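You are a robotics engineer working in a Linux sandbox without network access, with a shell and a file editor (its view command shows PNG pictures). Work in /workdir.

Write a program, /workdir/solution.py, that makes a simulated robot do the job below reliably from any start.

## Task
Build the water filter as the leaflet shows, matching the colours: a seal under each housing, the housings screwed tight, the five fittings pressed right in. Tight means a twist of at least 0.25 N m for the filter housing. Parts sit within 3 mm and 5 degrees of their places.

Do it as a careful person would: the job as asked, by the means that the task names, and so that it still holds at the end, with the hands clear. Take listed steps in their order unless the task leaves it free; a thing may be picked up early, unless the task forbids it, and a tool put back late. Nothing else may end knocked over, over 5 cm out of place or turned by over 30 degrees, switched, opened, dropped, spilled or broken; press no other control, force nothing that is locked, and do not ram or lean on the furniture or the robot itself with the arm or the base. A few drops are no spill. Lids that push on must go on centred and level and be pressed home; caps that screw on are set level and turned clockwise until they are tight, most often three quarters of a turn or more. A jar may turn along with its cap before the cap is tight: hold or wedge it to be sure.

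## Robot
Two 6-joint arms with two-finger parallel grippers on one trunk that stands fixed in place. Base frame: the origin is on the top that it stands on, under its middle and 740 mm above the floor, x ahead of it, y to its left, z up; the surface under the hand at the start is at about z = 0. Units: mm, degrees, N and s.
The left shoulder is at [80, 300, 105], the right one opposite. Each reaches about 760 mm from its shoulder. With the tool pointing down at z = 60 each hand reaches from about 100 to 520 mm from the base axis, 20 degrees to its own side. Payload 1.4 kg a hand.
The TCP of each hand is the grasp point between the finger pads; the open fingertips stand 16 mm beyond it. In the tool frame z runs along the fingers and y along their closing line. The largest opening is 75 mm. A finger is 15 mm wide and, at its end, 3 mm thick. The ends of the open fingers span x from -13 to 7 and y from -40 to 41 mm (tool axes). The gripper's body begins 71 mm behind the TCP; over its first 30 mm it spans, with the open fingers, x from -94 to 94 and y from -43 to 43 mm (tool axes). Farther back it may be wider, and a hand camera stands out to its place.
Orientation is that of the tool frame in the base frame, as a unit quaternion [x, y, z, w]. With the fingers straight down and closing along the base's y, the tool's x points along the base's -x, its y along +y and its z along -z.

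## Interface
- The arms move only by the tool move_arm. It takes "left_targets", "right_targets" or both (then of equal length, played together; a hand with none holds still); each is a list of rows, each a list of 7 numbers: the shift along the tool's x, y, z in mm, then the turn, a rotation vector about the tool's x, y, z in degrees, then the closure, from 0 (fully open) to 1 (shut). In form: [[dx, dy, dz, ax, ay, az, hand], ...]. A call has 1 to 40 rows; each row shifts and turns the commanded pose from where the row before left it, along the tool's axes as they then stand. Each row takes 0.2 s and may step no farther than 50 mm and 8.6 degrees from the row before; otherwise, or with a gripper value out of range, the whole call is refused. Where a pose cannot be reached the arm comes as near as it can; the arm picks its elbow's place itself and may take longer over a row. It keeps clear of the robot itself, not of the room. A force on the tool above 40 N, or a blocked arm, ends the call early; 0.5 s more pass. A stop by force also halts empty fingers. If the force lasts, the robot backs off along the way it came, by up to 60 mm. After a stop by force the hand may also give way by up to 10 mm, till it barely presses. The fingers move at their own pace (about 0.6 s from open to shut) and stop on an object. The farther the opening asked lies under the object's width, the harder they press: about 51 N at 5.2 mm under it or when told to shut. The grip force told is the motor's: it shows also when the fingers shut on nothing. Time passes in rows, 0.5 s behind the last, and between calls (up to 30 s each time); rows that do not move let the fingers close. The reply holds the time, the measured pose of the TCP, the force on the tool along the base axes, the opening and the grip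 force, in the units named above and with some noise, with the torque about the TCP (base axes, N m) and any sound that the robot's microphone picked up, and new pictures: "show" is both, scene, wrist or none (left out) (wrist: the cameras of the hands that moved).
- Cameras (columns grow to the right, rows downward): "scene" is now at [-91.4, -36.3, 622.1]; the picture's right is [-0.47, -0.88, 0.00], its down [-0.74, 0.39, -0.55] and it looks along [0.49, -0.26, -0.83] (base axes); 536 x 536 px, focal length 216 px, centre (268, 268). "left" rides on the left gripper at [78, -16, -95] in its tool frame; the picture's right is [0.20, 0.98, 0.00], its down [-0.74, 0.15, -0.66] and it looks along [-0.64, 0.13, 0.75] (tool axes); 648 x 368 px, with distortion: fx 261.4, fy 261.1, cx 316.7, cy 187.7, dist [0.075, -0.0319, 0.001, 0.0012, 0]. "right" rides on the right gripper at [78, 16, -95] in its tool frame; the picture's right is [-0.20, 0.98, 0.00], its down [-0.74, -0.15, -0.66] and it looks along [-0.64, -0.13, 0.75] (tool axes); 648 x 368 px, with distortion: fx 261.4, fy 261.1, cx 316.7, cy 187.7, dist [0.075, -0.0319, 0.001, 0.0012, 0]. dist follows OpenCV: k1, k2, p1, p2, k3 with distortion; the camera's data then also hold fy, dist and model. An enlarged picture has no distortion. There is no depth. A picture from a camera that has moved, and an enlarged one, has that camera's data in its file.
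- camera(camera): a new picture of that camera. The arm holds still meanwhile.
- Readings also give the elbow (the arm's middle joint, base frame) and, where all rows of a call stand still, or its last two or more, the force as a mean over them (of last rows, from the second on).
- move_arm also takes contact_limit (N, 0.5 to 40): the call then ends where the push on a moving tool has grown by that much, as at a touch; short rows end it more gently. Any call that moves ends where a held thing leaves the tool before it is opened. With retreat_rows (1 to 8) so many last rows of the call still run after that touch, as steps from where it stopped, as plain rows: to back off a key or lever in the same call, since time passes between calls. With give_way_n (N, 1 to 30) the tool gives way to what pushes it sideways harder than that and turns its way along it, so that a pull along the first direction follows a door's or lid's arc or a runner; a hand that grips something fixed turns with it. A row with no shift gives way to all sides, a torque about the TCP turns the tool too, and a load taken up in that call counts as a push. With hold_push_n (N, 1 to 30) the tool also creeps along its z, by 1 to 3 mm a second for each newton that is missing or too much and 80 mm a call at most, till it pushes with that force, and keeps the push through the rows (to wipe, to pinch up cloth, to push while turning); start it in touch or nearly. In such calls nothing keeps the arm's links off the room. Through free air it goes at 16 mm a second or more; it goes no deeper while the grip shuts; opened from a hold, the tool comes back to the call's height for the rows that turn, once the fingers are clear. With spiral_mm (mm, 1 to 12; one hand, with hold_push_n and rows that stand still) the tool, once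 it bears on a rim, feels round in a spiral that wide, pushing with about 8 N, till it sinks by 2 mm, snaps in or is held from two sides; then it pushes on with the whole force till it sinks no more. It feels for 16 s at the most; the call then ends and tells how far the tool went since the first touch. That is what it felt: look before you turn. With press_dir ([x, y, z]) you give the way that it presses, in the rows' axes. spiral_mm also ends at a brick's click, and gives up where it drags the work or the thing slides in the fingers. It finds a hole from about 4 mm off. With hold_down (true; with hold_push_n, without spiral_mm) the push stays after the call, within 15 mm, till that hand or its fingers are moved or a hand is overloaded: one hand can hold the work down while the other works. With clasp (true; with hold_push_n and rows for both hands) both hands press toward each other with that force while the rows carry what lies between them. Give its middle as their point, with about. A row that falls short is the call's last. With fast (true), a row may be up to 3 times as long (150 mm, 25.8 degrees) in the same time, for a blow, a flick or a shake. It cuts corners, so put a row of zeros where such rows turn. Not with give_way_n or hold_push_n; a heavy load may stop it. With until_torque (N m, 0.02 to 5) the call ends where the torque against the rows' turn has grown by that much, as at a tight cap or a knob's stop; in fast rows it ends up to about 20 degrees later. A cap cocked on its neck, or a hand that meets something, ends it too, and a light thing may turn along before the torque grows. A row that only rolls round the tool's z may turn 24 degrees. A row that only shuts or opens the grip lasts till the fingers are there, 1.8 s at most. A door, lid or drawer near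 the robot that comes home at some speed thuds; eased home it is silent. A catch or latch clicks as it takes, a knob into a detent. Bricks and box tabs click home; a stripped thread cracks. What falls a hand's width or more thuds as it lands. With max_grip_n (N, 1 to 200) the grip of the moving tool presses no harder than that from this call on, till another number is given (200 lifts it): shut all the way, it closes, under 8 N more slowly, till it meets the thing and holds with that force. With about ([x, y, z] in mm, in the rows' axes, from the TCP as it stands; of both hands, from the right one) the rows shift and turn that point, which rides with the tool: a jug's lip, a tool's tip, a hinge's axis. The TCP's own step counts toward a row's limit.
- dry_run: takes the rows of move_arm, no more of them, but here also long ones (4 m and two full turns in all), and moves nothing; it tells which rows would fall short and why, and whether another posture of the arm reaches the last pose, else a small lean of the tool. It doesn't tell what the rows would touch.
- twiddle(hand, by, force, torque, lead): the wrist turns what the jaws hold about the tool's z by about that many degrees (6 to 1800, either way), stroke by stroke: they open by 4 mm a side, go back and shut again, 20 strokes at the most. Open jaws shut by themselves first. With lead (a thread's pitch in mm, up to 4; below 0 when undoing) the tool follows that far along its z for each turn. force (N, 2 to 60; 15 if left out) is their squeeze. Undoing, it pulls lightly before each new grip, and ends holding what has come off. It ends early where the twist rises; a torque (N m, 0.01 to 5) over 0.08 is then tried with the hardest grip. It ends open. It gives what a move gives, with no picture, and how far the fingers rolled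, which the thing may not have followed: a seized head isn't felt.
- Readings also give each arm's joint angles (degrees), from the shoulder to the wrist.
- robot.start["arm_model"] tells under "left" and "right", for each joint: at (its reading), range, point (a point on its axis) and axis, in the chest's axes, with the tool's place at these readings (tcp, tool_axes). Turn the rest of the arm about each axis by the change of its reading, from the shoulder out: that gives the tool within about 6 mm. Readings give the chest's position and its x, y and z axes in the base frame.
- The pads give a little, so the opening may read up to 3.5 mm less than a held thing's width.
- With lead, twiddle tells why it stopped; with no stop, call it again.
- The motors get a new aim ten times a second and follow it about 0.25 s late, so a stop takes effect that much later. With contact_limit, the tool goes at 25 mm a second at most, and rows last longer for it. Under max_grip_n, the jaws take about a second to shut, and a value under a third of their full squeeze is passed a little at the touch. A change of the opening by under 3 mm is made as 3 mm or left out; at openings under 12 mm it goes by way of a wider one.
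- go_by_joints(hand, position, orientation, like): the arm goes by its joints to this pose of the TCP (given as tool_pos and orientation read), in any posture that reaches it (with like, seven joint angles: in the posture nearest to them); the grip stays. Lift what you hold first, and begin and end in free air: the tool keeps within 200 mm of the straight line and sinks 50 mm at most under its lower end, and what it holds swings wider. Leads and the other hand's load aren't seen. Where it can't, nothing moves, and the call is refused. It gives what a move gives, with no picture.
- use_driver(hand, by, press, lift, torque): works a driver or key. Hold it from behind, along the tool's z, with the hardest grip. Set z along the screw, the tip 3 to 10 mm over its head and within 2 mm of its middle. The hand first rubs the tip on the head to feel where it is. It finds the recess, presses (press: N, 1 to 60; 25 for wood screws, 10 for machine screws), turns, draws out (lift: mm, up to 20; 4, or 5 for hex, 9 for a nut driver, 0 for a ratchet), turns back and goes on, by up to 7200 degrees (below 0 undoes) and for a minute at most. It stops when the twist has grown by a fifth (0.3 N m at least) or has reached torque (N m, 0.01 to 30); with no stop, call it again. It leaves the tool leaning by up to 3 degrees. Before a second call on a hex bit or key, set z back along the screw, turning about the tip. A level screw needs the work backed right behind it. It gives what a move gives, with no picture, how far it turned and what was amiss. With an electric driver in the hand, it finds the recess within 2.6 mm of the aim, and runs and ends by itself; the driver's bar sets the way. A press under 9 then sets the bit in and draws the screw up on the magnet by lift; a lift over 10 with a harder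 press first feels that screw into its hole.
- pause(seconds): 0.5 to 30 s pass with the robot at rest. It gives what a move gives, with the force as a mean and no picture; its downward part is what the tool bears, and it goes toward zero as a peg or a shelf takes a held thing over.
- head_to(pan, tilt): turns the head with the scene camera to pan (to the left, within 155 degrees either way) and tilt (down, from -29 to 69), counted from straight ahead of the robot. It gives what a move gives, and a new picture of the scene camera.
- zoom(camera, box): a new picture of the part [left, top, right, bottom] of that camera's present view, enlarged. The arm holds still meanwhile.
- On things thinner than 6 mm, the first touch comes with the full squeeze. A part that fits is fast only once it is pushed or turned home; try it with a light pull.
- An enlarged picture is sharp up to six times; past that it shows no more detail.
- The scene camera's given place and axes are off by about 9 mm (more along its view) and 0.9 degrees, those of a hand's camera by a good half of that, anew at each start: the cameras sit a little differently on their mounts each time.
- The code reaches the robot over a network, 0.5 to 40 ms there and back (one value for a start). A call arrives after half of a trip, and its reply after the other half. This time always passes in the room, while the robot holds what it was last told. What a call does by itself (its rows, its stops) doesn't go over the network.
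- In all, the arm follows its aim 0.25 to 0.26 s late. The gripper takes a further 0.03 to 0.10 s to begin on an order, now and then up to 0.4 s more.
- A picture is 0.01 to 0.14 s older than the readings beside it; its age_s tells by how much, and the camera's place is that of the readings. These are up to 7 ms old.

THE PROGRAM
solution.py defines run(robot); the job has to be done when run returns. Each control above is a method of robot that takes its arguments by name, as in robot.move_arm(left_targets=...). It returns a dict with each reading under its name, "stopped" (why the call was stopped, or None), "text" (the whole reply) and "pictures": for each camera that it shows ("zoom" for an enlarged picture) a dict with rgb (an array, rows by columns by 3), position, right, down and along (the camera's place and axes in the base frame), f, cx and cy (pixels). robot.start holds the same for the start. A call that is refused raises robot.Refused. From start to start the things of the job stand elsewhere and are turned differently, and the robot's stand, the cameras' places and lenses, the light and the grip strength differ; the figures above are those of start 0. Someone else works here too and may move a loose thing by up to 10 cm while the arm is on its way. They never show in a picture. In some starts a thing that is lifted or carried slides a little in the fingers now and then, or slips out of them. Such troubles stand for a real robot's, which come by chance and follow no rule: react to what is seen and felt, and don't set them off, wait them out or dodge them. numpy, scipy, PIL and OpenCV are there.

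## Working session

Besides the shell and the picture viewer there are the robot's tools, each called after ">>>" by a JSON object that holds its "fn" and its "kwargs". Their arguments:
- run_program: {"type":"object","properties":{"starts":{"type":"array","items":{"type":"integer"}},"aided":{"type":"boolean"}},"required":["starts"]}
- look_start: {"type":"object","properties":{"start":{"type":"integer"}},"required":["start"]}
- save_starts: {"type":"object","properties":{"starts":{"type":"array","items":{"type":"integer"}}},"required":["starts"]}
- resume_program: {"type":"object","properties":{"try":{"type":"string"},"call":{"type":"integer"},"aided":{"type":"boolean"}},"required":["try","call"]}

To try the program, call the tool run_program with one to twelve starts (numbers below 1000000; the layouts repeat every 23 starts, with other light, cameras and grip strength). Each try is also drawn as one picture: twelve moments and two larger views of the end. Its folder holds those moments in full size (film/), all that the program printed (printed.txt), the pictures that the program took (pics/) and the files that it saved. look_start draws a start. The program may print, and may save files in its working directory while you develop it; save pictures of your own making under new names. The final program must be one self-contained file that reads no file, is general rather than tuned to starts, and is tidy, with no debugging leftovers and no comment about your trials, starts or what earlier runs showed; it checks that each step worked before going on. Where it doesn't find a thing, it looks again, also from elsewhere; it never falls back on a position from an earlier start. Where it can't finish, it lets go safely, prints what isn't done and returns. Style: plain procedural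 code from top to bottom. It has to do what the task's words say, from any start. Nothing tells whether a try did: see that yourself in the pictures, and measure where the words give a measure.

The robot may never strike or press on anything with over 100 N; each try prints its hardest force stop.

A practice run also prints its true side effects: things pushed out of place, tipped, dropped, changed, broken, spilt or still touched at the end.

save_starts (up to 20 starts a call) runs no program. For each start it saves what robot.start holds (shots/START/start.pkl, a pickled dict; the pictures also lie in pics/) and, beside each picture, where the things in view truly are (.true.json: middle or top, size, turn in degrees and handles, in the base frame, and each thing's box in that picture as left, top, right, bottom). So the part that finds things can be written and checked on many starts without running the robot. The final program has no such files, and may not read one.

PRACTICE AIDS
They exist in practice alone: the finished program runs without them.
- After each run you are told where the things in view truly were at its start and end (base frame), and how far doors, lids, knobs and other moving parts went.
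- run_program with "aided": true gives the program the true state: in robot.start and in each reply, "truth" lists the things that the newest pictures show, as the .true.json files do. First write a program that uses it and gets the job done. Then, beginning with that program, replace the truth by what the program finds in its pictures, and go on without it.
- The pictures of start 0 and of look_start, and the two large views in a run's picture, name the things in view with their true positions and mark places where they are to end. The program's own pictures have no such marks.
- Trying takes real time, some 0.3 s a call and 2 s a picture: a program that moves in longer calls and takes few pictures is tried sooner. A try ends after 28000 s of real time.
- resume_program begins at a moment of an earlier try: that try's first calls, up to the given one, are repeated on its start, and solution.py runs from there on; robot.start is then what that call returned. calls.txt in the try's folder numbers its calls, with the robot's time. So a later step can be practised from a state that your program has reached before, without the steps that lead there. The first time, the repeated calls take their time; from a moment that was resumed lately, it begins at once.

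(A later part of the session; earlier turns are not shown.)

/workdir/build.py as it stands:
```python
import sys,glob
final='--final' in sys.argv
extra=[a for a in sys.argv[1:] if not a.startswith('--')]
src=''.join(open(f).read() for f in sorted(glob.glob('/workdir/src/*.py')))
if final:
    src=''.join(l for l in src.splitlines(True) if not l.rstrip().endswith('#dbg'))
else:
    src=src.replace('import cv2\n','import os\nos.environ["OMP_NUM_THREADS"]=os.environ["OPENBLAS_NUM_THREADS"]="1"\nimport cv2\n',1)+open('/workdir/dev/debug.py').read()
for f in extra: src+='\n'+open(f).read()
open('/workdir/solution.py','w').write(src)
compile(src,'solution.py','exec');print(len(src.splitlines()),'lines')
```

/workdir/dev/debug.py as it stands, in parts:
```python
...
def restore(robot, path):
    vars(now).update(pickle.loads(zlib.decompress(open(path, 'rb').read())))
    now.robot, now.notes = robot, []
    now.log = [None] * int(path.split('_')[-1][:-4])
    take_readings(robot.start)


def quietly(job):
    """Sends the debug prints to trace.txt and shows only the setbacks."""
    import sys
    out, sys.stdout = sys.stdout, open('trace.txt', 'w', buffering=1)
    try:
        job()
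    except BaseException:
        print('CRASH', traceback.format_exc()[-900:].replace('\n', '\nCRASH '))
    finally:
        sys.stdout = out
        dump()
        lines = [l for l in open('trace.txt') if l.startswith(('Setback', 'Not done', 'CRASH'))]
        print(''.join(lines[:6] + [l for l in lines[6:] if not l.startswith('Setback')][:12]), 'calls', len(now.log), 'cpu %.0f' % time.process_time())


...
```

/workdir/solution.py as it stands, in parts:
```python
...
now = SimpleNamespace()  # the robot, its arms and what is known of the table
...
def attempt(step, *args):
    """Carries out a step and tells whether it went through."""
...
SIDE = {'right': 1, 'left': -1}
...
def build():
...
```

>>> {"fn": "run_program", "kwargs": {"starts": [1,7,14,22]}}

```text
start 1: the program ran to its end; ended at 152 s after 56 calls; force stops 0; side effects: none; picture: runs/027_start1/film.png
truly, at the start (base frame, mm): filter base middle [293.0, -115.0, 27.0], turned -90.0 degrees; seal ring middle [426.0, -28.0, 19.0], turned 90.0 degrees; sediment cartridge middle [80.0, -90.0, 48.0], turned 79.0 degrees; seal ring middle [426.0, -115.0, 19.0], turned 90.0 degrees; carbon cartridge middle [501.0, -214.0, 48.0], turned 77.0 degrees; seal ring middle [426.0, -202.0, 19.0], turned 90.0 degrees; resin cartridge middle [510.0, -76.0, 48.0], turned 26.0 degrees; filter housing middle [281.0, 70.0, 28.0], turned 170.0 degrees; filter housing middle [237.0, 186.0, 53.0], turned 96.0 degrees; filter housing middle [449.0, 120.0, 28.0], turned -97.0 degrees; inlet elbow middle [519.0, -154.0, 8.0], turned 31.0 degrees; drain bung middle [514.0, -5.0, 11.0], turned -12.0 degrees; tap knob middle [623.0, -351.0, 15.0], turned 110.0 degrees; swan spout middle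 [242.0, -347.0, 75.0], turned -99.0 degrees; pilot nozzle middle [398.0, 300.0, 38.0], turned 90.0 degrees; flame probe middle [398.0, 258.0, 38.0], turned 90.0 degrees
truly, at the end (base frame, mm): filter base middle [293.0, -115.0, 27.0], turned -90.0 degrees; seal ring middle [426.0, -28.0, 19.0], turned 90.0 degrees; sediment cartridge middle [80.0, -90.0, 48.0], turned 79.0 degrees; seal ring middle [426.0, -115.0, 19.0], turned 90.0 degrees; carbon cartridge middle [501.0, -214.0, 48.0], turned 77.0 degrees; seal ring middle [426.0, -202.0, 19.0], turned 90.0 degrees; resin cartridge middle [510.0, -76.0, 48.0], turned 26.0 degrees; filter housing middle [281.0, 70.0, 28.0], turned 170.0 degrees; filter housing middle [198.0, 218.0, 53.0], turned 98.0 degrees; filter housing middle [449.0, 120.0, 28.0], turned -97.0 degrees; inlet elbow middle [519.0, -154.0, 8.0], turned 31.0 degrees; pressure gauge middle [148.0, -361.0, 19.0], turned -110.0 degrees; drain bung middle [514.0, -5.0, 11.0], turned -12.0 degrees; tap knob middle [623.0, -351.0, 15.0], turned 110.0 degrees; swan spout middle [242.0, -347.0, 75.0], turned -99.0 degrees; fittings block middle [360.0, -336.0, 12.0], turned -99.0 degrees
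CRASH Traceback (most recent call last):
CRASH   File "solution.py", line 1880, in quietly
CRASH     job()
CRASH     ~~~^^
CRASH   File "solution.py", line 1894, in <lambda>
CRASH     quietly(lambda: real_run(robot))
CRASH                     ~~~~~~~~^^^^^^^
CRASH   File "solution.py", line 1834, in run
CRASH     if attempt(prepare):
CRASH        ~~~~~~~^^^^^^^^^
CRASH   File "solution.py", line 30, in attempt
CRASH     step(*args)
CRASH     ~~~~^^^^^^^
CRASH   File "solution.py", line 1829, in prepare
CRASH     checkpoint('prepared')  #dbg
CRASH     ~~~~~~~~~~^^^^^^^^^^^^
CRASH   File "solution.py", line 1861, in checkpoint
CRASH     print('==', n, name, 'cpu %.0f' % time.process_time(), 't %.0f' % (now.log[-1] or (0, 0, {'time_s': 0}))[2]['time_s'], flush=True)
 calls 56 cpu 46

start 7: the program ran to its end; ended at 144 s after 62 calls; force stops 0; side effects: none; picture: runs/027_start7/film.png
truly, at the start (base frame, mm): filter base middle [290.0, -123.0, 27.0], turned -89.0 degrees; seal ring middle [468.0, 9.0, 19.0], turned 90.0 degrees; sediment cartridge middle [151.0, -32.0, 48.0], turned -78.0 degrees; seal ring middle [468.0, -78.0, 19.0], turned 90.0 degrees; carbon cartridge middle [89.0, -5.0, 48.0], turned 149.0 degrees; seal ring middle [469.0, -165.0, 19.0], turned 90.0 degrees; resin cartridge middle [330.0, 87.0, 48.0], turned 114.0 degrees; filter housing middle [154.0, 157.0, 28.0], turned 16.0 degrees; filter housing middle [292.0, 187.0, 28.0], turned 175.0 degrees; filter housing middle [425.0, 132.0, 28.0], turned -90.0 degrees; inlet elbow middle [486.0, -290.0, 8.0], turned -68.0 degrees; pressure gauge middle [532.0, -360.0, 19.0], turned -109.0 degrees; drain bung middle [126.0, -217.0, 11.0], turned 13.0 degrees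; tap knob middle [311.0, -418.0, 15.0], turned -7.0 degrees; swan spout middle [232.0, -358.0, 75.0], turned -92.0 degrees; pilot nozzle middle [398.0, 300.0, 38.0], turned 90.0 degrees
truly, at the end (base frame, mm): filter base middle [290.0, -123.0, 27.0], turned -89.0 degrees; seal ring middle [468.0, 9.0, 19.0], turned 90.0 degrees; sediment cartridge middle [151.0, -32.0, 48.0], turned -78.0 degrees; seal ring middle [468.0, -78.0, 19.0], turned 90.0 degrees; carbon cartridge middle [89.0, -5.0, 48.0], turned 149.0 degrees; seal ring middle [469.0, -165.0, 19.0], turned 90.0 degrees; resin cartridge middle [330.0, 87.0, 48.0], turned 114.0 degrees; filter housing middle [154.0, 157.0, 28.0], turned 16.0 degrees; filter housing middle [292.0, 187.0, 28.0], turned 175.0 degrees; filter housing middle [425.0, 132.0, 28.0], turned -90.0 degrees; inlet elbow middle [486.0, -290.0, 8.0], turned -68.0 degrees; pressure gauge middle [532.0, -360.0, 19.0], turned -109.0 degrees; drain bung middle [126.0, -217.0, 11.0], turned 13.0 degrees; tap knob middle [311.0, -418.0, 15.0], turned -7.0 degrees; swan spout middle [232.0, -358.0, 75.0], turned -92.0 degrees; fittings block middle [348.0, -332.0, 12.0], turned -92.0 degrees
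CRASH Traceback (most recent call last):
CRASH   File "solution.py", line 1880, in quietly
CRASH     job()
CRASH     ~~~^^
CRASH   File "solution.py", line 1894, in <lambda>
CRASH     quietly(lambda: real_run(robot))
CRASH                     ~~~~~~~~^^^^^^^
CRASH   File "solution.py", line 1834, in run
CRASH     if attempt(prepare):
CRASH        ~~~~~~~^^^^^^^^^
CRASH   File "solution.py", line 30, in attempt
CRASH     step(*args)
CRASH     ~~~~^^^^^^^
CRASH   File "solution.py", line 1829, in prepare
CRASH     checkpoint('prepared')  #dbg
CRASH     ~~~~~~~~~~^^^^^^^^^^^^
CRASH   File "solution.py", line 1861, in checkpoint
CRASH     print('==', n, name, 'cpu %.0f' % time.process_time(), 't %.0f' % (now.log[-1] or (0, 0, {'time_s': 0}))[2]['time_s'], flush=True)
 calls 62 cpu 28

start 14: the program ran to its end; ended at 100 s after 45 calls; force stops 0; side effects: none; picture: runs/027_start14/film.png
truly, at the start (base frame, mm): filter base middle [303.0, -120.0, 27.0], turned -88.0 degrees; seal ring middle [449.0, -57.0, 19.0], turned 92.0 degrees; sediment cartridge middle [511.0, 216.0, 48.0], turned -23.0 degrees; seal ring middle [452.0, -144.0, 19.0], turned 92.0 degrees; carbon cartridge middle [398.0, 120.0, 48.0], turned 88.0 degrees; seal ring middle [454.0, -231.0, 19.0], turned 92.0 degrees; resin cartridge middle [101.0, 124.0, 48.0], turned -78.0 degrees; filter housing middle [262.0, 88.0, 28.0], turned -35.0 degrees; filter housing middle [285.0, 179.0, 28.0], turned 174.0 degrees; filter housing middle [492.0, 95.0, 28.0], turned 89.0 degrees; inlet elbow middle [167.0, -295.0, 8.0], turned 179.0 degrees; pressure gauge middle [147.0, -42.0, 19.0], turned 142.0 degrees; drain bung middle [149.0, -208.0, 11.0], turned 130.0 degrees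; tap knob middle [238.0, -311.0, 15.0], turned -7.0 degrees; swan spout middle [270.0, -362.0, 75.0], turned -96.0 degrees; pilot nozzle middle [398.0, 300.0, 38.0], turned 90.0 degrees
truly, at the end (base frame, mm): filter base middle [303.0, -120.0, 27.0], turned -88.0 degrees; seal ring middle [449.0, -57.0, 19.0], turned 92.0 degrees; sediment cartridge middle [511.0, 216.0, 48.0], turned -23.0 degrees; seal ring middle [452.0, -144.0, 19.0], turned 92.0 degrees; carbon cartridge middle [398.0, 120.0, 48.0], turned 88.0 degrees; seal ring middle [454.0, -231.0, 19.0], turned 92.0 degrees; resin cartridge middle [101.0, 124.0, 48.0], turned -78.0 degrees; filter housing middle [262.0, 88.0, 28.0], turned -35.0 degrees; filter housing middle [285.0, 179.0, 28.0], turned 174.0 degrees; filter housing middle [492.0, 95.0, 28.0], turned 89.0 degrees; inlet elbow middle [167.0, -295.0, 8.0], turned 179.0 degrees; pressure gauge middle [147.0, -42.0, 19.0], turned 142.0 degrees; drain bung middle [149.0, -208.0, 11.0], turned 130.0 degrees; tap knob middle [238.0, -311.0, 15.0], turned -7.0 degrees; swan spout middle [270.0, -362.0, 75.0], turned -96.0 degrees; seal board middle [452.0, -144.0, 9.0], turned -88.0 degrees
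CRASH Traceback (most recent call last):
CRASH   File "solution.py", line 1880, in quietly
CRASH     job()
CRASH     ~~~^^
CRASH   File "solution.py", line 1894, in <lambda>
CRASH     quietly(lambda: real_run(robot))
CRASH                     ~~~~~~~~^^^^^^^
CRASH   File "solution.py", line 1834, in run
CRASH     if attempt(prepare):
CRASH        ~~~~~~~^^^^^^^^^
CRASH   File "solution.py", line 30, in attempt
CRASH     step(*args)
CRASH     ~~~~^^^^^^^
CRASH   File "solution.py", line 1829, in prepare
CRASH     checkpoint('prepared')  #dbg
CRASH     ~~~~~~~~~~^^^^^^^^^^^^
CRASH   File "solution.py", line 1861, in checkpoint
CRASH     print('==', n, name, 'cpu %.0f' % time.process_time(), 't %.0f' % (now.log[-1] or (0, 0, {'time_s': 0}))[2]['time_s'], flush=True)
 calls 45 cpu 24

start 22: the program ran to its end; ended at 109 s after 46 calls; force stops 0; side effects: none; picture: runs/027_start22/film.png
truly, at the start (base frame, mm): filter base middle [293.0, -115.0, 27.0], turned -90.0 degrees; seal ring middle [426.0, -28.0, 19.0], turned 90.0 degrees; sediment cartridge middle [138.0, -73.0, 48.0], turned 131.0 degrees; seal ring middle [426.0, -115.0, 19.0], turned 90.0 degrees; carbon cartridge middle [512.0, 23.0, 48.0], turned 30.0 degrees; seal ring middle [426.0, -202.0, 19.0], turned 90.0 degrees; resin cartridge middle [273.0, 86.0, 48.0], turned -132.0 degrees; filter housing middle [144.0, 61.0, 28.0], turned -22.0 degrees; filter housing middle [362.0, 106.0, 28.0], turned 146.0 degrees; filter housing middle [475.0, 154.0, 28.0], turned 40.0 degrees; inlet elbow middle [499.0, -261.0, 8.0], turned -90.0 degrees; pressure gauge middle [609.0, -357.0, 19.0], turned -109.0 degrees; drain bung middle [494.0, -111.0, 11.0], turned -88.0 degrees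; tap knob middle [413.0, -408.0, 15.0], turned -66.0 degrees; swan spout middle [258.0, -360.0, 75.0], turned -90.0 degrees; pilot nozzle middle [398.0, 300.0, 38.0], turned 90.0 degrees
truly, at the end (base frame, mm): filter base middle [293.0, -115.0, 27.0], turned -90.0 degrees; seal ring middle [426.0, -28.0, 19.0], turned 90.0 degrees; sediment cartridge middle [138.0, -73.0, 48.0], turned 131.0 degrees; seal ring middle [426.0, -115.0, 19.0], turned 90.0 degrees; carbon cartridge middle [512.0, 23.0, 48.0], turned 30.0 degrees; seal ring middle [426.0, -202.0, 19.0], turned 90.0 degrees; resin cartridge middle [273.0, 86.0, 48.0], turned -132.0 degrees; filter housing middle [144.0, 61.0, 28.0], turned -22.0 degrees; filter housing middle [362.0, 106.0, 28.0], turned 146.0 degrees; filter housing middle [475.0, 154.0, 28.0], turned 40.0 degrees; inlet elbow middle [499.0, -261.0, 8.0], turned -90.0 degrees; pressure gauge middle [609.0, -357.0, 19.0], turned -109.0 degrees; drain bung middle [494.0, -111.0, 11.0], turned -88.0 degrees; tap knob middle [413.0, -408.0, 15.0], turned -66.0 degrees; swan spout middle [258.0, -360.0, 75.0], turned -90.0 degrees; seal board middle [426.0, -115.0, 9.0], turned -90.0 degrees
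CRASH Traceback (most recent call last):
CRASH   File "solution.py", line 1880, in quietly
CRASH     job()
CRASH     ~~~^^
CRASH   File "solution.py", line 1894, in <lambda>
CRASH     quietly(lambda: real_run(robot))
CRASH                     ~~~~~~~~^^^^^^^
CRASH   File "solution.py", line 1834, in run
CRASH     if attempt(prepare):
CRASH        ~~~~~~~^^^^^^^^^
CRASH   File "solution.py", line 30, in attempt
CRASH     step(*args)
CRASH     ~~~~^^^^^^^
CRASH   File "solution.py", line 1829, in prepare
CRASH     checkpoint('prepared')  #dbg
CRASH     ~~~~~~~~~~^^^^^^^^^^^^
CRASH   File "solution.py", line 1861, in checkpoint
CRASH     print('==', n, name, 'cpu %.0f' % time.process_time(), 't %.0f' % (now.log[-1] or (0, 0, {'time_s': 0}))[2]['time_s'], flush=True)
 calls 46 cpu 27
```

```bash
cd /workdir && python - <<'E'
s=open('dev/debug.py').read()
s=s.replace("(now.log[-1] or (0, 0, {'time_s': 0}))[2]['time_s']","max([l[2].get('time_s', 0) for l in now.log if l] + [0])")
s=s.replace("traceback.format_exc()[-900:].replace('\\n', '\\nCRASH ')","' | '.join(l.strip() for l in traceback.format_exc().splitlines() if not set(l) <= set(' ~^'))[-600:]")
open('dev/debug.py','w').write(s)
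E
ls runs/027_start1; for s in 1 7 14 22; do echo "-- $s"; grep -v CRASH runs/027_start$s/trace.txt | grep -vE "found (rack|board|seal|yellow|orange|black|housing)" | cut -c1-150; done
cat > dev/resume.py <<'E'
# usage: resume.py RUNFOLDER CALL [step] : builds a solution.py that goes on from a checkpoint
import sys,os,glob
d=glob.glob('/workdir/runs/'+sys.argv[1]+'*')[0] if not os.path.isdir('/workdir/runs/'+sys.argv[1]) else '/workdir/runs/'+sys.argv[1]
n=sys.argv[2];count=int(sys.argv[3]) if len(sys.argv)>3 else 99
open('/tmp/r.py','w').write(f'''
def go(robot):
    restore(robot,'{d}/state_{n}.pkl')
    del now.seats[{count}:]
    {sys.argv[4] if len(sys.argv)>4 else 'pass'}
    attempt(build)
    for seat in now.seats: print('Not done:',seat.kind)
    for hand in SIDE: attempt(park, hand)
def run(robot):
    quietly(lambda: go(robot))
''')
os.system('cd /workdir && python build.py /tmp/r.py')
print(os.path.basename(d),n)
E
python dev/resume.py 027_start7 62; tail -3 runs/027_start7/calls.txt
```

```text
calls.txt
film
film.png
log.pkl
pics
printed.txt
solution.py
state_56.pkl
trace.txt
-- 1
  found knob 0.74 [ 618.2 -343.    15. ] [ 0.4 -0.9 -0. ]
  found bung 0.77 [507.2   1.3  10. ] [-1.   0.2  0. ]
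  found elbow 0.76 [ 506.  -151.3    8.9] [ 0.5 -0.9 -0. ]
  found spout 0.75 [ 264.6 -346.1   35.5] [-0.  0.  1.]
calibrated right 30 8 8 [np.float64(5.326705751313539)]
calibrated left 47 8 8 [np.float64(16.646891994965692)]
  search 47 left ['gauge'] [272.4 235.1   8. ] 108 of 452
  search 49 right ['gauge'] [456.5 -54.6   9.2] 59 of 415
  search 52 right ['gauge'] [288.  119.6   8. ] 56 of 366
  search 54 right ['gauge'] [ 292.  -371.3    8. ] 43 of 358
  found gauge 0.57 [ 144.4 -364.4   18.1] [-0.  0.  1.]
-- 7
  found bung 0.84 [ 110.6 -213.    10.1] [-1.  -0.2  0. ]
  found elbow 0.80 [ 468.  -279.8    8.9] [-0.9 -0.4  0. ]
  found gauge 0.58 [ 516.9 -357.1   18.3] [0. 0. 1.]
  found spout 0.77 [ 244.  -353.9   35.6] [-0.  0.  1.]
calibrated right 34 8 8 [np.float64(10.356625050088844)]
calibrated left 51 8 8 [np.float64(19.868553178189202)]
  search 51 right ['knob'] [ 297.  -395.1    8. ] 188 of 507
  search 54 left ['knob'] [346.9 173.6   8. ] 79 of 383
  search 57 left ['knob'] [ 427.1 -186.3    8. ] 62 of 316
  search 59 right ['knob'] [ 321.5 -407.1    8. ] 62 of 263
  found knob 0.60 [ 308.4 -418.1   14.9] [-1.   0.1  0. ]
-- 14
  found knob 0.91 [ 228.1 -314.2   15. ] [-1.   0.1  0. ]
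  found bung 0.66 [ 147.1 -219.7    9.9] [-0.6  0.7  0.3]
  found elbow 0.88 [ 164.1 -298.     9. ] [ 0.  1. -0.]
  found gauge 0.59 [138.8 -44.4  18.3] [-0. -0.  1.]
  found spout 0.67 [ 287.3 -367.6   35.4] [-0.  0.  1.]
calibrated right 28 8 8 [np.float64(13.751377581262847)]
calibrated left 45 8 8 [np.float64(23.123099659132674)]
-- 22
  found knob 0.55 [ 419.5 -412.7   12. ] [-0.4  0.8  0.5]
  found bung 0.95 [ 502.1 -118.9   10. ] [-0.  1. -0.]
  found elbow 0.84 [ 506.5 -261.4    8.9] [-1. -0. -0.]
  found gauge 0.60 [ 617.4 -364.9   18.4] [ 0. -0.  1.]
  found spout 0.71 [ 294.8 -367.7   34.8] [-0.  0.  1.]
calibrated right 28 8 8 [np.float64(11.519797953321124)]
calibrated left 46 8 8 [np.float64(17.38372107401989)]
1905 lines
027_start7 62
60 138.0 s move_arm
61 143.8 s move_arm
62 143.8 s camera
```

>>> {"fn": "resume_program", "kwargs": {"try": "027_start7", "call": 62}}

```text
start 7: the program ran to its end; ended at 1332 s after 488 calls; force stops 0; side effects: none; picture: runs/028_start7/film.png
truly, at the start (base frame, mm): filter base middle [290.0, -123.0, 27.0], turned -89.0 degrees; seal ring middle [468.0, 9.0, 19.0], turned 90.0 degrees; sediment cartridge middle [151.0, -32.0, 48.0], turned -78.0 degrees; seal ring middle [468.0, -78.0, 19.0], turned 90.0 degrees; carbon cartridge middle [89.0, -5.0, 48.0], turned 149.0 degrees; seal ring middle [469.0, -165.0, 19.0], turned 90.0 degrees; resin cartridge middle [330.0, 87.0, 48.0], turned 114.0 degrees; filter housing middle [154.0, 157.0, 28.0], turned 16.0 degrees; filter housing middle [292.0, 187.0, 28.0], turned 175.0 degrees; filter housing middle [425.0, 132.0, 28.0], turned -90.0 degrees; inlet elbow middle [486.0, -290.0, 8.0], turned -68.0 degrees; pressure gauge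 middle [532.0, -360.0, 19.0], turned -109.0 degrees; drain bung middle [126.0, -217.0, 11.0], turned 13.0 degrees; tap knob middle [311.0, -418.0, 15.0], turned -7.0 degrees; swan spout middle [232.0, -358.0, 75.0], turned -92.0 degrees; pilot nozzle middle [398.0, 300.0, 38.0], turned 90.0 degrees
truly, at the end (base frame, mm): filter base middle [289.0, -123.0, 27.0], turned -89.0 degrees; seal ring middle [321.0, -209.0, 33.0], turned 55.0 degrees; sediment cartridge middle [318.0, -35.0, 78.0], turned -49.0 degrees; seal ring middle [320.0, -123.0, 33.0], turned 101.0 degrees; carbon cartridge middle [319.0, -123.0, 78.0], turned 94.0 degrees; seal ring middle [317.0, -36.0, 32.0], turned -57.0 degrees; resin cartridge middle [321.0, -210.0, 78.0], turned -166.0 degrees; filter housing middle [317.0, -35.0, 88.0], turned 37.0 degrees; filter housing middle [303.0, 210.0, 28.0], turned -76.0 degrees; filter housing middle [504.0, 133.0, 28.0], turned -2.0 degrees; inlet elbow middle [486.0, -290.0, 8.0], turned -68.0 degrees; pressure gauge middle [532.0, -360.0, 19.0], turned -109.0 degrees; drain bung middle [126.0, -217.0, 11.0], turned 13.0 degrees; tap knob middle [311.0, -418.0, 15.0], turned -7.0 degrees; swan spout middle [232.0, -358.0, 75.0], turned -92.0 degrees
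Setback: the right arm was stopped: stopped in row 1 (right hand): the held thing left the tool; the commanded pose is now the measured one
Setback: the right arm was stopped: stopped in row 5 (right hand): the held thing left the tool; the commanded pose is now the measured one
Setback: the seal has slipped out
Setback: the seal has slipped out
Setback: the housing is no longer where it was
Setback: the housing is not tight
Not done: housing
Not done: housing
Not done: bung
Not done: gauge
Not done: elbow
Not done: spout
Not done: knob
 calls 550 cpu 39
```

```bash
cd /workdir && wc -l runs/028_start7/trace.txt && cut -c1-190 runs/028_start7/trace.txt | head -230
```

```text
301 runs/028_start7/trace.txt
PLAN 62 seal -0.0 right [ 466.4 -163.8   18.1]   [-0.  0. -1.] [  0. -26.  18.] [  0   0 -28]
  seen 65 seal 0.67 [ 466.4 -164.3   14.7] [-0.  -0.5 -3.4] [0. 0. 1.]
  at 67 [-1.1 -0.1 -1.3] [ 0.9 -0.1  1.4]
  grip 69 4.5 4.7 [-1.7 -0.9  1. ] [1.7 0.4 6.2]
  held 71 0.69 [ 0.1 -0.8  1. ] 1.8
SEAT 71 seal 0.0 30
== 71 held seal cpu 2 t 159
  held 73 0.67 [ 0.2 -0.2  3.1] 2.8
  off 73 base 0.65 [ 0.3  0.7 -1.1] [ 0.9 -0.8 32.7] [2.1 1.9] [ 0.8 -0.8  1.2]
  held 75 0.66 [-0.2 -0.1  0.3] 0.3
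  off 75 base 0.70 [ 0.4  0.6 -1. ] [ 1.   0.1 20.2] [0.7 0.5] [ 2.4  1.8 -0.1]
  held 79 0.69 [-0.7  0.6  1. ] 3.4
  off 79 base 0.65 [ 0.4  0.5 -1.1] [-0.5 -1.  10.3] [2.8 2.5] [ 0.  -0.7  1.4]
  measured 82 0.53 base 0.67 [ 1.4 -0.2 -0.3  0.1 -0.4 31.4]
== 82 mounted seal cpu 2 t 177
== 82 done seal cpu 2 t 177
PLAN 82 seal -0.0 right [465.9 -76.8  18.1]   [-0.  0. -1.] [ 0. 26. 18.] [  0   0 -28]
  seen 84 seal 0.65 [464.5 -77.1  14.9] [-1.4 -0.3 -3.3] [ 0. -0.  1.]
  at 88 [-0.2  0.1 -0.6] [ 0.1 -0.1  1.1]
  grip 90 5.2 4.7 [-0.2  1.8  1.9] [-0.5 -0.4  4.4]
  held 92 0.66 [ 2.1 -0.6  3. ] 2.4
SEAT 92 seal 0.0 15
== 92 held seal cpu 2 t 195
  held 94 0.71 [-0.9  0.4 -0.3] 0.8
  off 94 base 0.53 [ 0.3  0.3 -0.4] [-0.2 -1.5 32.8] [0.7 0.3] [-1.8 -0.3  0.8]
  held 96 0.70 [-0.2  0.1 -0.1] 0.2
  off 96 base 0.49 [ 0.5  0.5 -0.4] [-0.1 -0.4 21.2] [0.5 0.5] [1.4 0.6 0.3]
  held 100 0.71 [-2.  -0.8  0.8] 3.5
  off 100 base 0.47 [ 0.2  0.5 -0.7] [ 0.7  0.6 13.3] [-3.4 -1.3] [ 1.5 -1.4  6.4]
  MISS 100 next [-0.2 -0.8  0. ]
  held 102 0.69 [ 1.7  0.2 -0.8] 1.4
  off 102 base 0.52 [-1.  -0.  -0.4] [-0.3 -2.6 22.2] [0.9 1.8] [-2.9 -0.8 -1.3]
  held 106 0.72 [ 2.2 -0.1  0.7] 1.1
  off 106 base 0.44 [ 0.5  0.3 -0.4] [-0.8 -0.5 12.4] [-0.5 -1.3] [0.7 0.4 7.1]
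  measured 109 0.65 base 0.50 [ 0.6  0.8 -2.4  0.2 -0.4 13.8]
== 109 mounted seal cpu 4 t 222
== 109 done seal cpu 4 t 222
PLAN 109 seal 0.5 right [465.4  10.2  18.1]   [ 0.2  0.  -1. ] [-0.6 26.  19.1] [  0   0 -28]
  seen 111 seal 0.62 [461.3  10.1  15. ] [-4.1 -0.1 -3. ] [ 0. -0.  1.]
  at 114 [-1.  -0.5  1.7] [2.4 0.1 2.3]
STOP 116 stopped in row 1 (right hand): the held thing left the tool; the commanded pose is now the measured one  [ 0.   0.4 -0.3] [ 0.2  1.7  1.8 -0.5 -2.2  0.1]
Setback: the right arm was stopped: stopped in row 1 (right hand): the held thing left the tool; the commanded pose is now the measured one
   at 116 ['mount', 'fetch', 'pick', 'grip', 'send']
PLAN 118 seal 2.7 right [461.3  10.1  15. ]   [ 0.2  0.  -1. ] [ -0.6 -26.   19.1] [  0   0 -28]
  seen 121 seal 0.65 [461.5   6.7  13.4] [ 0.2 -3.4 -1.6] [0. 0. 1.]
  at 123 [1.2 0.4 0.1] [0.5 0.2 1.4]
  grip 125 5.2 4.7 [-0.1 -2.2  1.4] [-0.6  0.2  5.1]
STOP 126 stopped in row 5 (right hand): the held thing left the tool; the commanded pose is now the measured one  [ 0.4 -0.7 -0.5] [ 0.3  0.1 -3.1  3.4  0.7 -0.2]
Setback: the right arm was stopped: stopped in row 5 (right hand): the held thing left the tool; the commanded pose is now the measured one
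   at 126 ['mount', 'fetch', 'pick', 'drive', 'send']
  held 127 0.59 [-7.1 -3.7 11.4] 0.3
SEAT 129 seal 0.0 0
== 129 held seal cpu 5 t 262
  held 131 0.04 [-2.7 -0.2 -1.1] 2.0
Setback: the seal has slipped out
   at 131 ['mount', 'insert', 'offset_from', 'check_hold']
  found seal 0.79 [461.2  10.   18. ] [0. 0. 1.]
PLAN 145 seal 0.4 right [461.2  10.   18. ]   [ 0.2  0.  -1. ] [-0.6 26.  19.1] [  0   0 -28]
  seen 148 seal 0.69 [461.1   9.7  15.1] [-0.2 -0.2 -2.9] [0. 0. 1.]
  at 152 [-2.8 -0.1  1.5] [1.4 0.2 0.9]
  grip 154 4.0 4.7 [-1.9 -0.3  0.6] [2.5 0.4 3.9]
  held 156 0.31 [ 5.9  2.4 -1.2] 10.0
SEAT 156 seal 0.0 0
== 156 held seal cpu 6 t 299
  held 158 0.04 [-2.9  0.8 -2.6] 6.2
Setback: the seal has slipped out
   at 158 ['mount', 'insert', 'offset_from', 'check_hold']
  found seal 0.74 [462.2   6.8  18.2] [0. 0. 1.]
PLAN 173 seal 0.3 right [462.2   6.8  18.2]   [ 0.2  0.  -1. ] [-0.6 26.  19.1] [  0   0 -28]
  seen 176 seal 0.68 [462.2   6.9  15.2] [-0.   0.1 -2.9] [ 0.1 -0.   1. ]
  at 178 [-0.5  0.9 -3.5] [ 1.  -0.4  0.7]
  grip 180 4.2 4.7 [-2.6  0.5  2.6] [-0.2  0.   3.3]
  held 182 0.70 [-5.4 -0.6 -0.1] 4.3
SEAT 182 seal 0.0 0
== 182 held seal cpu 8 t 330
  held 184 0.68 [-0.2 -0.7  3.2] 5.5
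  off 184 base 0.49 [0.2 0.6 0.2] [-0.4 -0.9 29.9] [-3.6  4.4] [0.6 1.3 1.8]
  held 186 0.71 [-0.3  0.3 -0.3] 0.8
  off 186 base 0.56 [-0.7  0.4  0.2] [-0.9 -0.2 22.5] [1.3 0.1] [-2.3  0.7 -0.6]
  held 191 0.76 [-0.7  0.4 -1.3] 1.3
  off 191 base 0.55 [ 0.3  0.4 -0.2] [-1.3 -0.4 11.9] [ 0.5 -1.5] [ 0.7 -0.1  3.3]
  measured 194 0.74 base 0.59 [ 0.3  0.1 -3.2 -0.  -0.6  3.4]
== 194 mounted seal cpu 8 t 351
== 194 done seal cpu 8 t 351
PLAN 194 yellow 0.2 right [148.9 -31.8  47.4]   [-0.2  0.  -1. ] [ 8.7  0.  49.2] [  0   0 -78]
  seen 198 yellow 0.68 [149.  -31.3  48.3] [0.2 0.5 0.9] [ 0. -0.  1.]
  at 200 [-0.1 -0.3 -0.1] [-0.8  0.8  1.6]
  grip 201 34.2 36 [ 1.2 -0.7  2.8] [0.1 1.  1.1]
  held 203 0.67 [ 0.9 -0.1 -1.2] 0.8
SEAT 203 yellow 0.2 135
== 203 held yellow cpu 9 t 370
  held 205 0.63 [-0.   0.1  0. ] 0.1
  off 205 base 0.39 [-0.3  0.  -1. ] [ 0.3  0.2 37.9] [-0.  -0.2] [0.1 0.1 0.6]
  held 207 0.71 [ 0.2 -0.  -0.2] 0.1
  off 207 base 0.41 [-0.2 -0.2 -1.2] [-0.6  0.3 31.3] [-0.1 -0.1] [1.9 0.6 1.4]
  held 210 0.52 [-0.7 -0.2  0.2] 0.4
  off 210 base 0.43 [-0.1 -0.3 -1.9] [0.  0.7 0.8] [-0.2 -0. ] [2.4 0.8 5.9]
  measured 214 0.65 base 0.35 [ -0.4  -0.   -0.7  -0.    0.3 138.8]
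== 214 mounted yellow cpu 10 t 388
== 214 done yellow cpu 10 t 388
PLAN 214 black 0.0 right [86.1 -4.7 47. ]   [ 0.5  0.  -0.9] [-25.    0.   43.3] [  0   0 -73]
  seen 218 black 0.81 [86.8 -4.2 48.2] [0.7 0.4 1.2] [ 0. -0.  1.]
  at 220 [ 0.4  0.  -0.7] [1.  0.2 1.5]
  grip 221 34.5 36 [-0.8 -0.4  0.6] [1.2 0.8 1.9]
  held 223 0.76 [ 0.4 -0.2 -0.9] 0.3
SEAT 223 black 0.0 0
== 223 held black cpu 11 t 408
  held 225 0.81 [-0.2 -0.3  0. ] 0.5
  off 225 base 0.56 [ 0.3  0.2 -0.3] [-1.2 -1.6 34. ] [0.8 0.5] [ 0.7 -0.6 -0.1]
  held 227 0.79 [ 0.3 -0.1  0.1] 0.4
  off 227 base 0.57 [ 0.5 -0.2  0. ] [-1.4  0.6 28.8] [ 0.7 -0.2] [ 1.9 -0.6 -0.4]
  held 231 0.83 [-0.2 -0.5 -0.1] 0.8
  off 231 base 0.49 [-0.1 -0.7 -0.7] [-2.1 -0.5 -0.2] [1.  0.5] [-0.3 -0.5  3.6]
  measured 235 0.82 base 0.55 [-0.7 -0.2  0.2 -0.4  0.6 14. ]
== 235 mounted black cpu 12 t 430
== 235 done black cpu 12 t 430
PLAN 235 orange 0.3 right [326.8  87.8  47.3]   [ 0.5  0.  -0.9] [-41.   0.  71.] [  0   0 -48]
  seen 240 orange 0.89 [328.7  89.   44.5] [ 1.9  1.2 -2.7] [-0. -0.  1.]
  at 243 [ 0.2  0.  -1.5] [-0.1  0.6  0.9]
  grip 244 34.2 36 [-1.3  0.3  1.2] [-0.5  0.5  2.3]
  held 246 0.73 [-0.3 -0.4  0.1] 0.7
SEAT 246 orange 0.0 345
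== 246 held orange cpu 13 t 456
  held 249 0.77 [ 0.4  0.1 -0.5] 0.1
  off 249 base 0.58 [ 0.5  0.5 -0. ] [-1.6 -2.  35.3] [0.5 0.5] [ 2.3 -0.5  1.5]
  held 251 0.79 [-0.  0. -0.] 0.1
  off 251 base 0.61 [ 0.6  0.5 -0.2] [-1.5 -2.1 30.2] [0.3 0.6] [ 1.8 -0.2  0.7]
  held 255 0.74 [ 0.2 -0.1  0.5] 1.7
  off 255 base 0.58 [0.4 0.2 0. ] [-0.8  2.9 -0.7] [ 0.2 -1.8] [ 0.2 -0.4  3.8]
  measured 259 0.86 base 0.55 [ -0.    0.4  -0.2   1.4   0.3 -15.2]
== 259 mounted orange cpu 14 t 483
== 259 done orange cpu 14 t 483
PLAN 259 housing 2.5 right [421.2 133.2  28.3]   [ 0.9  0.  -0.5] [-77.9   0.   45. ] [  0   0 -58]
  seen 264 housing 0.36 [422.4 129.9  26.8] [ 1.2 -3.3 -1.5] [ 0. -1. -0.]
Setback: the housing is no longer where it was
   at 264 ['mount', 'fetch', 'reach']
PLAN 264 housing 2.0 left [151.6 157.7  27.7]   [ 0.9  0.  -0.3] [-47.    0.   17.1] [  0   0 -58]
  seen 267 housing 0.71 [145.5 156.8  28.8] [-6.1 -0.9  1.1] [ 1.   0.3 -0. ]
  at 269 [ 0.3 -1.5 -0.8] [ 1.2 -1.9 -0.4]
  grip 270 54.5 56 [-1.3 -0.7 -0.7] [ 3.1 -1.1  1.8]
  held 272 0.62 [ 0.7 -0.2 -0.4] 0.4
SEAT 272 housing 0.5 150
== 272 held housing cpu 15 t 519
  held 274 0.55 [-0.   0.2  0.2] 0.2
  off 274 base 0.43 [-0.3 -0.1 -0.2] [  1.1   3.  102.9] [-0. -1.] [-2.2  0.   0.2]
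  held 278 0.47 [ 0.  -0.1  0.1] 0.1
  off 278 base 0.38 [-1.5  0.5 -0.2] [ 1.2 -1.1 24.2] [-0.  -0.2] [0.4 1.  1.3]
  held 282 0.46 [ 0.  -0.  -0.1] 0.4
  off 282 base 0.42 [-2.5  0.4 -2.4] [-0.9 -0.2 10.1] [0.1 0.1] [-2.4  0.2  6.2]
  measured 286 0.28 base 0.30 [  2.1   0.9  11.8  -2.7  -2.3 149.6]
  measured 288 0.61 base 0.61 [  0.8   0.1  10.    0.1  -0.2 155.2]
== 288 mounted housing cpu 16 t 555
STROKE 288 8.2 right [-0.  0. -1.] [ 0.  0. 76.] [-270. -500.]
STOP 297 stopped in row 7 (right hand): the torque grew by the amount asked; the commanded pose is now the measured one  [0.1 0.7 0.7] [-12.9  -4.7   5.8  -1.9   0.9 202.3]
  stroke 297 20 [318.3 -34.9 113.9] [0.1 0.7 0.7] [ 0.2 -0.2 -0. ] stopped in row 7 (right hand): the torque grew by the amount asked; the commanded pose is now the measured one []
STOP 301 stopped in row 8 (right hand): the torque grew by the amount asked; the commanded pose is now the measured one  [0.3 0.5 1.6] [-12.8  -5.6   6.8  -2.3  -0.7 198.5]
  stroke 301 40 [317.1 -33.8 112.3] [0.3 0.5 1.6] [ 0.3 -0.2 -0.1] stopped in row 8 (right hand): the torque grew by the amount asked; the commanded pose is now the measured one []
  stroke 306 270 [317.9 -35.  111.2] [3.2 1.6 1.1] [ 0.2 -0.   0.1] None []
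STOP 311 stopped in row 7 (right hand): the torque grew by the amount asked; the commanded pose is now the measured one  [ 0.3 -0.5  0. ] [-13.   -5.3   6.   -1.8  -0.5 199.5]
  stroke 311 290 [316.4 -33.7 111.4] [ 0.3 -0.5  0. ] [ 0.3 -0.2 -0. ] stopped in row 7 (right hand): the torque grew by the amount asked; the commanded pose is now the measured one []
STOP 315 stopped in row 7 (right hand): the torque grew by the amount asked; the commanded pose is now the measured one  [-0.3  1.5  1.2] [-12.8  -5.    6.   -1.9  -0.2 200.4]
  stroke 315 310 [318.3 -35.1 113.4] [-0.3  1.5  1.2] [ 0.3 -0.3  0. ] stopped in row 7 (right hand): the torque grew by the amount asked; the commanded pose is now the measured one []
STOP 319 stopped in row 7 (right hand): the torque grew by the amount asked; the commanded pose is now the measured one  [0.2 1.2 0.1] [-12.8  -4.8   5.7  -2.   -0.1 202.6]
  stroke 319 330 [318.2 -34.9 113.1] [0.2 1.2 0.1] [ 0.2 -0.3 -0. ] stopped in row 7 (right hand): the torque grew by the amount asked; the commanded pose is now the measured one []
STOP 323 stopped in row 6 (right hand): the torque grew by the amount asked; the commanded pose is now the measured one  [0.5 1.2 1.7] [-13.   -4.2   4.7  -1.8  -0.2 206.9]
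  stroke 323 340 [317.1 -34.  112.5] [0.5 1.2 1.7] [ 0.3 -0.2 -0.1] stopped in row 6 (right hand): the torque grew by the amount asked; the commanded pose is now the measured one []
  stroke 328 570 [317.5 -34.6 111.4] [ 1.7  0.  -1.5] [ 0.1 -0.1  0.1] None []
  stroke 334 800 [318.  -36.  109.5] [ 1.8  0.2 -1.1] [0.1 0.1 0.1] None []
STOP 339 stopped in row 7 (right hand): the torque grew by the amount asked; the commanded pose is now the measured one  [1.3 3.3 2.6] [-12.8  -3.5   3.7  -1.3  -0.8 209.8]
  stroke 339 810 [316.7 -34.1 111.6] [1.3 3.3 2.6] [ 0.1 -0.1 -0.1] stopped in row 7 (right hand): the torque grew by the amount asked; the commanded pose is now the measured one []
  stroke 345 1040 [318.  -35.  110.6] [2.7 1.2 0.4] [ 0.2 -0.1  0.1] None []
STOP 350 stopped in row 7 (right hand): the torque grew by the amount asked; the commanded pose is now the measured one  [0.6 0.7 0.3] [-13.   -3.2   3.5  -1.2  -0.6 209.8]
  stroke 350 1050 [315.4 -33.5 112.5] [0.6 0.7 0.3] [ 0.3 -0.3  0. ] stopped in row 7 (right hand): the torque grew by the amount asked; the commanded pose is now the measured one []
STOP 355 stopped in row 5 (right hand): the torque grew by the amount asked; the commanded pose is now the measured one  [-1.1 -2.1  0.5] [ -6.2 -16.5  22.9  -4.8  -0.5 115.7]
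  stroke 355 1160 [325.8 -26.7 109.7] [-1.1 -2.1  0.5] [ 0.1 -0.1 -0.2] stopped in row 5 (right hand): the torque grew by the amount asked; the commanded pose is now the measured one []
STOP 359 stopped in row 5 (right hand): the torque grew by the amount asked; the commanded pose is now the measured one  [0.9 1.4 1.3] [-12.5  -2.3   2.4  -1.3   1.  218.3]
  stroke 359 1160 [317.9 -34.2 114.1] [0.9 1.4 1.3] [ 0.2 -0.1  0. ] stopped in row 5 (right hand): the torque grew by the amount asked; the commanded pose is now the measured one []
STOP 363 stopped in row 32 (right hand): the held thing left the tool; the commanded pose is now the measured one  [-3.9 -2.9 -3.2] [-10.2 -14.9  20.5   1.   -3.8 141. ]
  stroke 363 1240 [326.1   0.7 108.3] [-3.9 -2.9 -3.2] [ 0.  -0.  -0.1] stopped in row 32 (right hand): the held thing left the tool; the commanded pose is now the measured one []
STOP 367 stopped in row 38 (right hand): the held thing left the tool; the commanded pose is now the measured one  [-1.5 -1.3 -1.2] [ -8.  -15.3  22.1   2.4  -1.8 127.3]
  stroke 367 1330 [338.    0.8 112.2] [-1.5 -1.3 -1.2] [ 0.1 -0.  -0. ] stopped in row 38 (right hand): the held thing left the tool; the commanded pose is now the measured one []
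STOP 371 stopped in row 34 (right hand): the held thing left the tool; the commanded pose is now the measured one  [-1.6 -1.2 -0.8] [ -9.8 -15.1  21.2   1.5  -3.8 140. ]
  stroke 371 1410 [328.6   4.6 109.5] [-1.6 -1.2 -0.8] [ 0.1 -0.  -0.1] stopped in row 34 (right hand): the held thing left the tool; the commanded pose is now the measured one []
STOP 375 stopped in row 40 (right hand): the held thing left the tool; the commanded pose is now the measured one  [2.3 3.2 2.1] [ -7.4 -15.8  22.9   2.4  -0.9 122.3]
  stroke 375 1510 [342.    0.4 112.3] [2.3 3.2 2.1] [ 0.1 -0.   0. ] stopped in row 40 (right hand): the held thing left the tool; the commanded pose is now the measured one []
STOP 379 stopped in row 37 (right hand): the held thing left the tool; the commanded pose is now the measured one  [4.2 4.2 2.1] [ -8.5 -15.2  22.4   1.8  -2.7 130.3]
  stroke 379 1600 [334.6   3.  113.8] [4.2 4.2 2.1] [ 0.1 -0.  -0. ] stopped in row 37 (right hand): the held thing left the tool; the commanded pose is now the measured one []
STOP 384 stopped in row 20 (right hand): the torque grew by the amount asked; the commanded pose is now the measured one  [ 0.2 -0.6  0.9] [ -2.5 -12.8  16.1  -9.5  -2.9  68.5]
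  stroke 384 1760 [290.4 -35.1 113.6] [ 0.2 -0.6  0.9] [0.2 0.2 0. ] stopped in row 20 (right hand): the torque grew by the amount asked; the commanded pose is now the measured one []
STOP 389 stopped in row 1 (right hand): the held thing left the tool; the commanded pose is now the measured one  [-2.3  0.2 -0.3] [ -6.8 -16.6  23.6  -0.4  -0.3 118.9]
  stroke 389 1860 [338.1  -9.  109.9] [-2.3  0.2 -0.3] [-0.1  0.  -0.1] stopped in row 1 (right hand): the held thing left the tool; the commanded pose is now the measured one []
STOP 393 stopped in row 38 (right hand): the held thing left the tool; the commanded pose is now the measured one  [2.6 3.1 2.4] [ -8.4 -15.8  22.6   2.1  -2.  128.3]
  stroke 393 1950 [336.8   3.2 110.5] [2.6 3.1 2.4] [ 0.1 -0.   0. ] stopped in row 38 (right hand): the held thing left the tool; the commanded pose is now the measured one []
STOP 397 stopped in row 38 (right hand): the held thing left the tool; the commanded pose is now the measured one  [0.2 1.2 0.6] [ -8.5 -15.9  23.    1.4  -2.5 127.5]
  stroke 397 2040 [335.5   2.2 111.8] [0.2 1.2 0.6] [ 0.1  0.  -0. ] stopped in row 38 (right hand): the held thing left the tool; the commanded pose is now the measured one []
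  measured 401 0.56 base 0.00 [  0.1  -0.4   2.3  -0.4   0.2 153.4]
Setback: the housing is not tight
   at 401 ['tighten']
STROKE 402 7.5 right [-0.  0. -1.] [ 0.  0. 88.] [-260. -500.]
STOP 409 stopped in row 22 (right hand): the held thing left the tool; the commanded pose is now the measured one  [-2.8 -4.3 -0.9] [ -9.2 -16.1  22.7   0.1  -2.4 137.4]
  stroke 409 90 [328.1  -0.9 115. ] [-2.8 -4.3 -0.9] [ 0.1  0.  -0. ] stopped in row 22 (right hand): the held thing left the tool; the commanded pose is now the measured one []
STOP 413 stopped in row 6 (right hand): the torque grew by the amount asked; the commanded pose is now the measured one  [1.2 1.3 2. ] [-12.8  -2.7   3.3  -2.2   0.7 220.8]
  stroke 413 100 [314.4 -33.9 120.2] [1.2 1.3 2. ] [ 0.1 -0.1 -0. ] stopped in row 6 (right hand): the torque grew by the amount asked; the commanded pose is now the measured one []
STOP 417 stopped in row 22 (right hand): the held thing left the tool; the commanded pose is now the measured one  [-2.5 -2.6 -1.7] [ -9.8 -15.6  21.6   0.5  -3.7 140.4]
  stroke 417 190 [324.7   0.3 113.9] [-2.5 -2.6 -1.7] [ 0.1 -0.  -0.1] stopped in row 22 (right hand): the held thing left the tool; the commanded pose is now the measured one []
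STOP 421 stopped in row 12 (right hand): the torque grew by the amount asked; the commanded pose is now the measured one  [0.9 1.5 1.9] [-13.   -8.4  10.8  -4.   -0.4 190.2]
  stroke 421 230 [311.7 -30.1 117.7] [0.9 1.5 1.9] [ 0.1 -0.1 -0.2] stopped in row 12 (right hand): the torque grew by the amount asked; the commanded pose is now the measured one []
STOP 425 stopped in row 23 (right hand): the held thing left the tool; the commanded pose is now the measured one  [2.5 3.7 1.4] [ -9.  -16.4  23.1   0.6  -3.4 135. ]
  stroke 425 330 [329.4   1.9 114.6] [2.5 3.7 1.4] [0.1 0.  0. ] stopped in row 23 (right hand): the held thing left the tool; the commanded pose is now the measured one []
STOP 429 stopped in row 5 (right hand): the torque grew by the amount asked; the commanded pose is now the measured one  [-0.4 -1.1 -1.2] [-12.4  -2.2   2.4  -1.6   0.9 223.4]
  stroke 429 340 [316.4 -35.3 119.5] [-0.4 -1.1 -1.2] [ 0.6 -0.4  0.1] stopped in row 5 (right hand): the torque grew by the amount asked; the commanded pose is now the measured one []
STOP 433 stopped in row 7 (right hand): the torque grew by the amount asked; the commanded pose is now the measured one  [0.9 1.8 0.5] [-13.2  -4.    4.6  -2.7  -1.1 213.2]
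  stroke 433 360 [310.2 -32.6 117.4] [0.9 1.8 0.5] [-0.2 -0.  -0.1] stopped in row 7 (right hand): the torque grew by the amount asked; the commanded pose is now the measured one []
STOP 437 stopped in row 29 (right hand): the held thing left the tool; the commanded pose is now the measured one  [-1.8 -3.  -2.3] [ -5.4 -17.6  24.4  -0.9  -0.4 111.9]
  stroke 437 480 [339.  -12.3 112.5] [-1.8 -3.  -2.3] [-0.1 -0.  -0. ] stopped in row 29 (right hand): the held thing left the tool; the commanded pose is now the measured one []
STOP 441 stopped in row 6 (right hand): the torque grew by the amount asked; the commanded pose is now the measured one  [2.1 3.8 3.3] [-12.7  -2.6   3.4  -2.6  -0.6 221.6]
  stroke 441 490 [313.3 -33.9 120.7] [2.1 3.8 3.3] [-0.3  0.2 -0.1] stopped in row 6 (right hand): the torque grew by the amount asked; the commanded pose is now the measured one []
STOP 445 stopped in row 23 (right hand): the held thing left the tool; the commanded pose is now the measured one  [2.  4.4 2.3] [ -9.3 -15.5  21.6   1.   -3.2 136.7]
  stroke 445 580 [327.2  -0.7 113.9] [2.  4.4 2.3] [ 0.1  0.  -0. ] stopped in row 23 (right hand): the held thing left the tool; the commanded pose is now the measured one []
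STOP 449 stopped in row 6 (right hand): the torque grew by the amount asked; the commanded pose is now the measured one  [1.4 3.2 2.5] [-12.9  -2.6   3.1  -2.2   1.1 221.1]
  stroke 449 590 [314.6 -34.5 120.3] [1.4 3.2 2.5] [ 0.1 -0.   0. ] stopped in row 6 (right hand): the torque grew by the amount asked; the commanded pose is now the measured one []
STOP 453 stopped in row 8 (right hand): the torque grew by the amount asked; the commanded pose is now the measured one  [0.1 2.9 1.3] [-12.7  -4.3   4.7  -2.1  -0.  211.3]
  stroke 453 610 [316.2 -35.7 116.7] [0.1 2.9 1.3] [-0.4  0.2 -0.3] stopped in row 8 (right hand): the torque grew by the amount asked; the commanded pose is now the measured one []
STOP 457 stopped in row 7 (right hand): the torque grew by the amount asked; the commanded pose is now the measured one  [2.6 2.2 2.8] [-12.7  -2.7   2.8  -1.9  -0.4 221.2]
  stroke 457 620 [314.1 -34.2 117.9] [2.6 2.2 2.8] [-0.3  0.2 -0.1] stopped in row 7 (right hand): the torque grew by the amount asked; the commanded pose is now the measured one []
STOP 461 stopped in row 11 (right hand): the torque grew by the amount asked; the commanded pose is now the measured one  [1.7 2.9 1.9] [-12.5  -6.9   8.2  -3.5   3.  198.7]
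  stroke 461 650 [321.2 -40.7 118.3] [1.7 2.9 1.9] [-0.2  0.1 -0. ] stopped in row 11 (right hand): the torque grew by the amount asked; the commanded pose is now the measured one []
STOP 465 stopped in row 22 (right hand): the held thing left the tool; the commanded pose is now the measured one  [-4.4 -5.  -3.1] [ -9.6 -15.8  21.8   0.7  -4.  139. ]
  stroke 465 740 [325.    1.5 112.8] [-4.4 -5.  -3.1] [ 0.1 -0.   0. ] stopped in row 22 (right hand): the held thing left the tool; the commanded pose is now the measured one []
  stroke 471 980 [309.3 -17.4 116. ] [ 3.4  7.5 -2.7] [-0.2  0.3  0.8] None []
```

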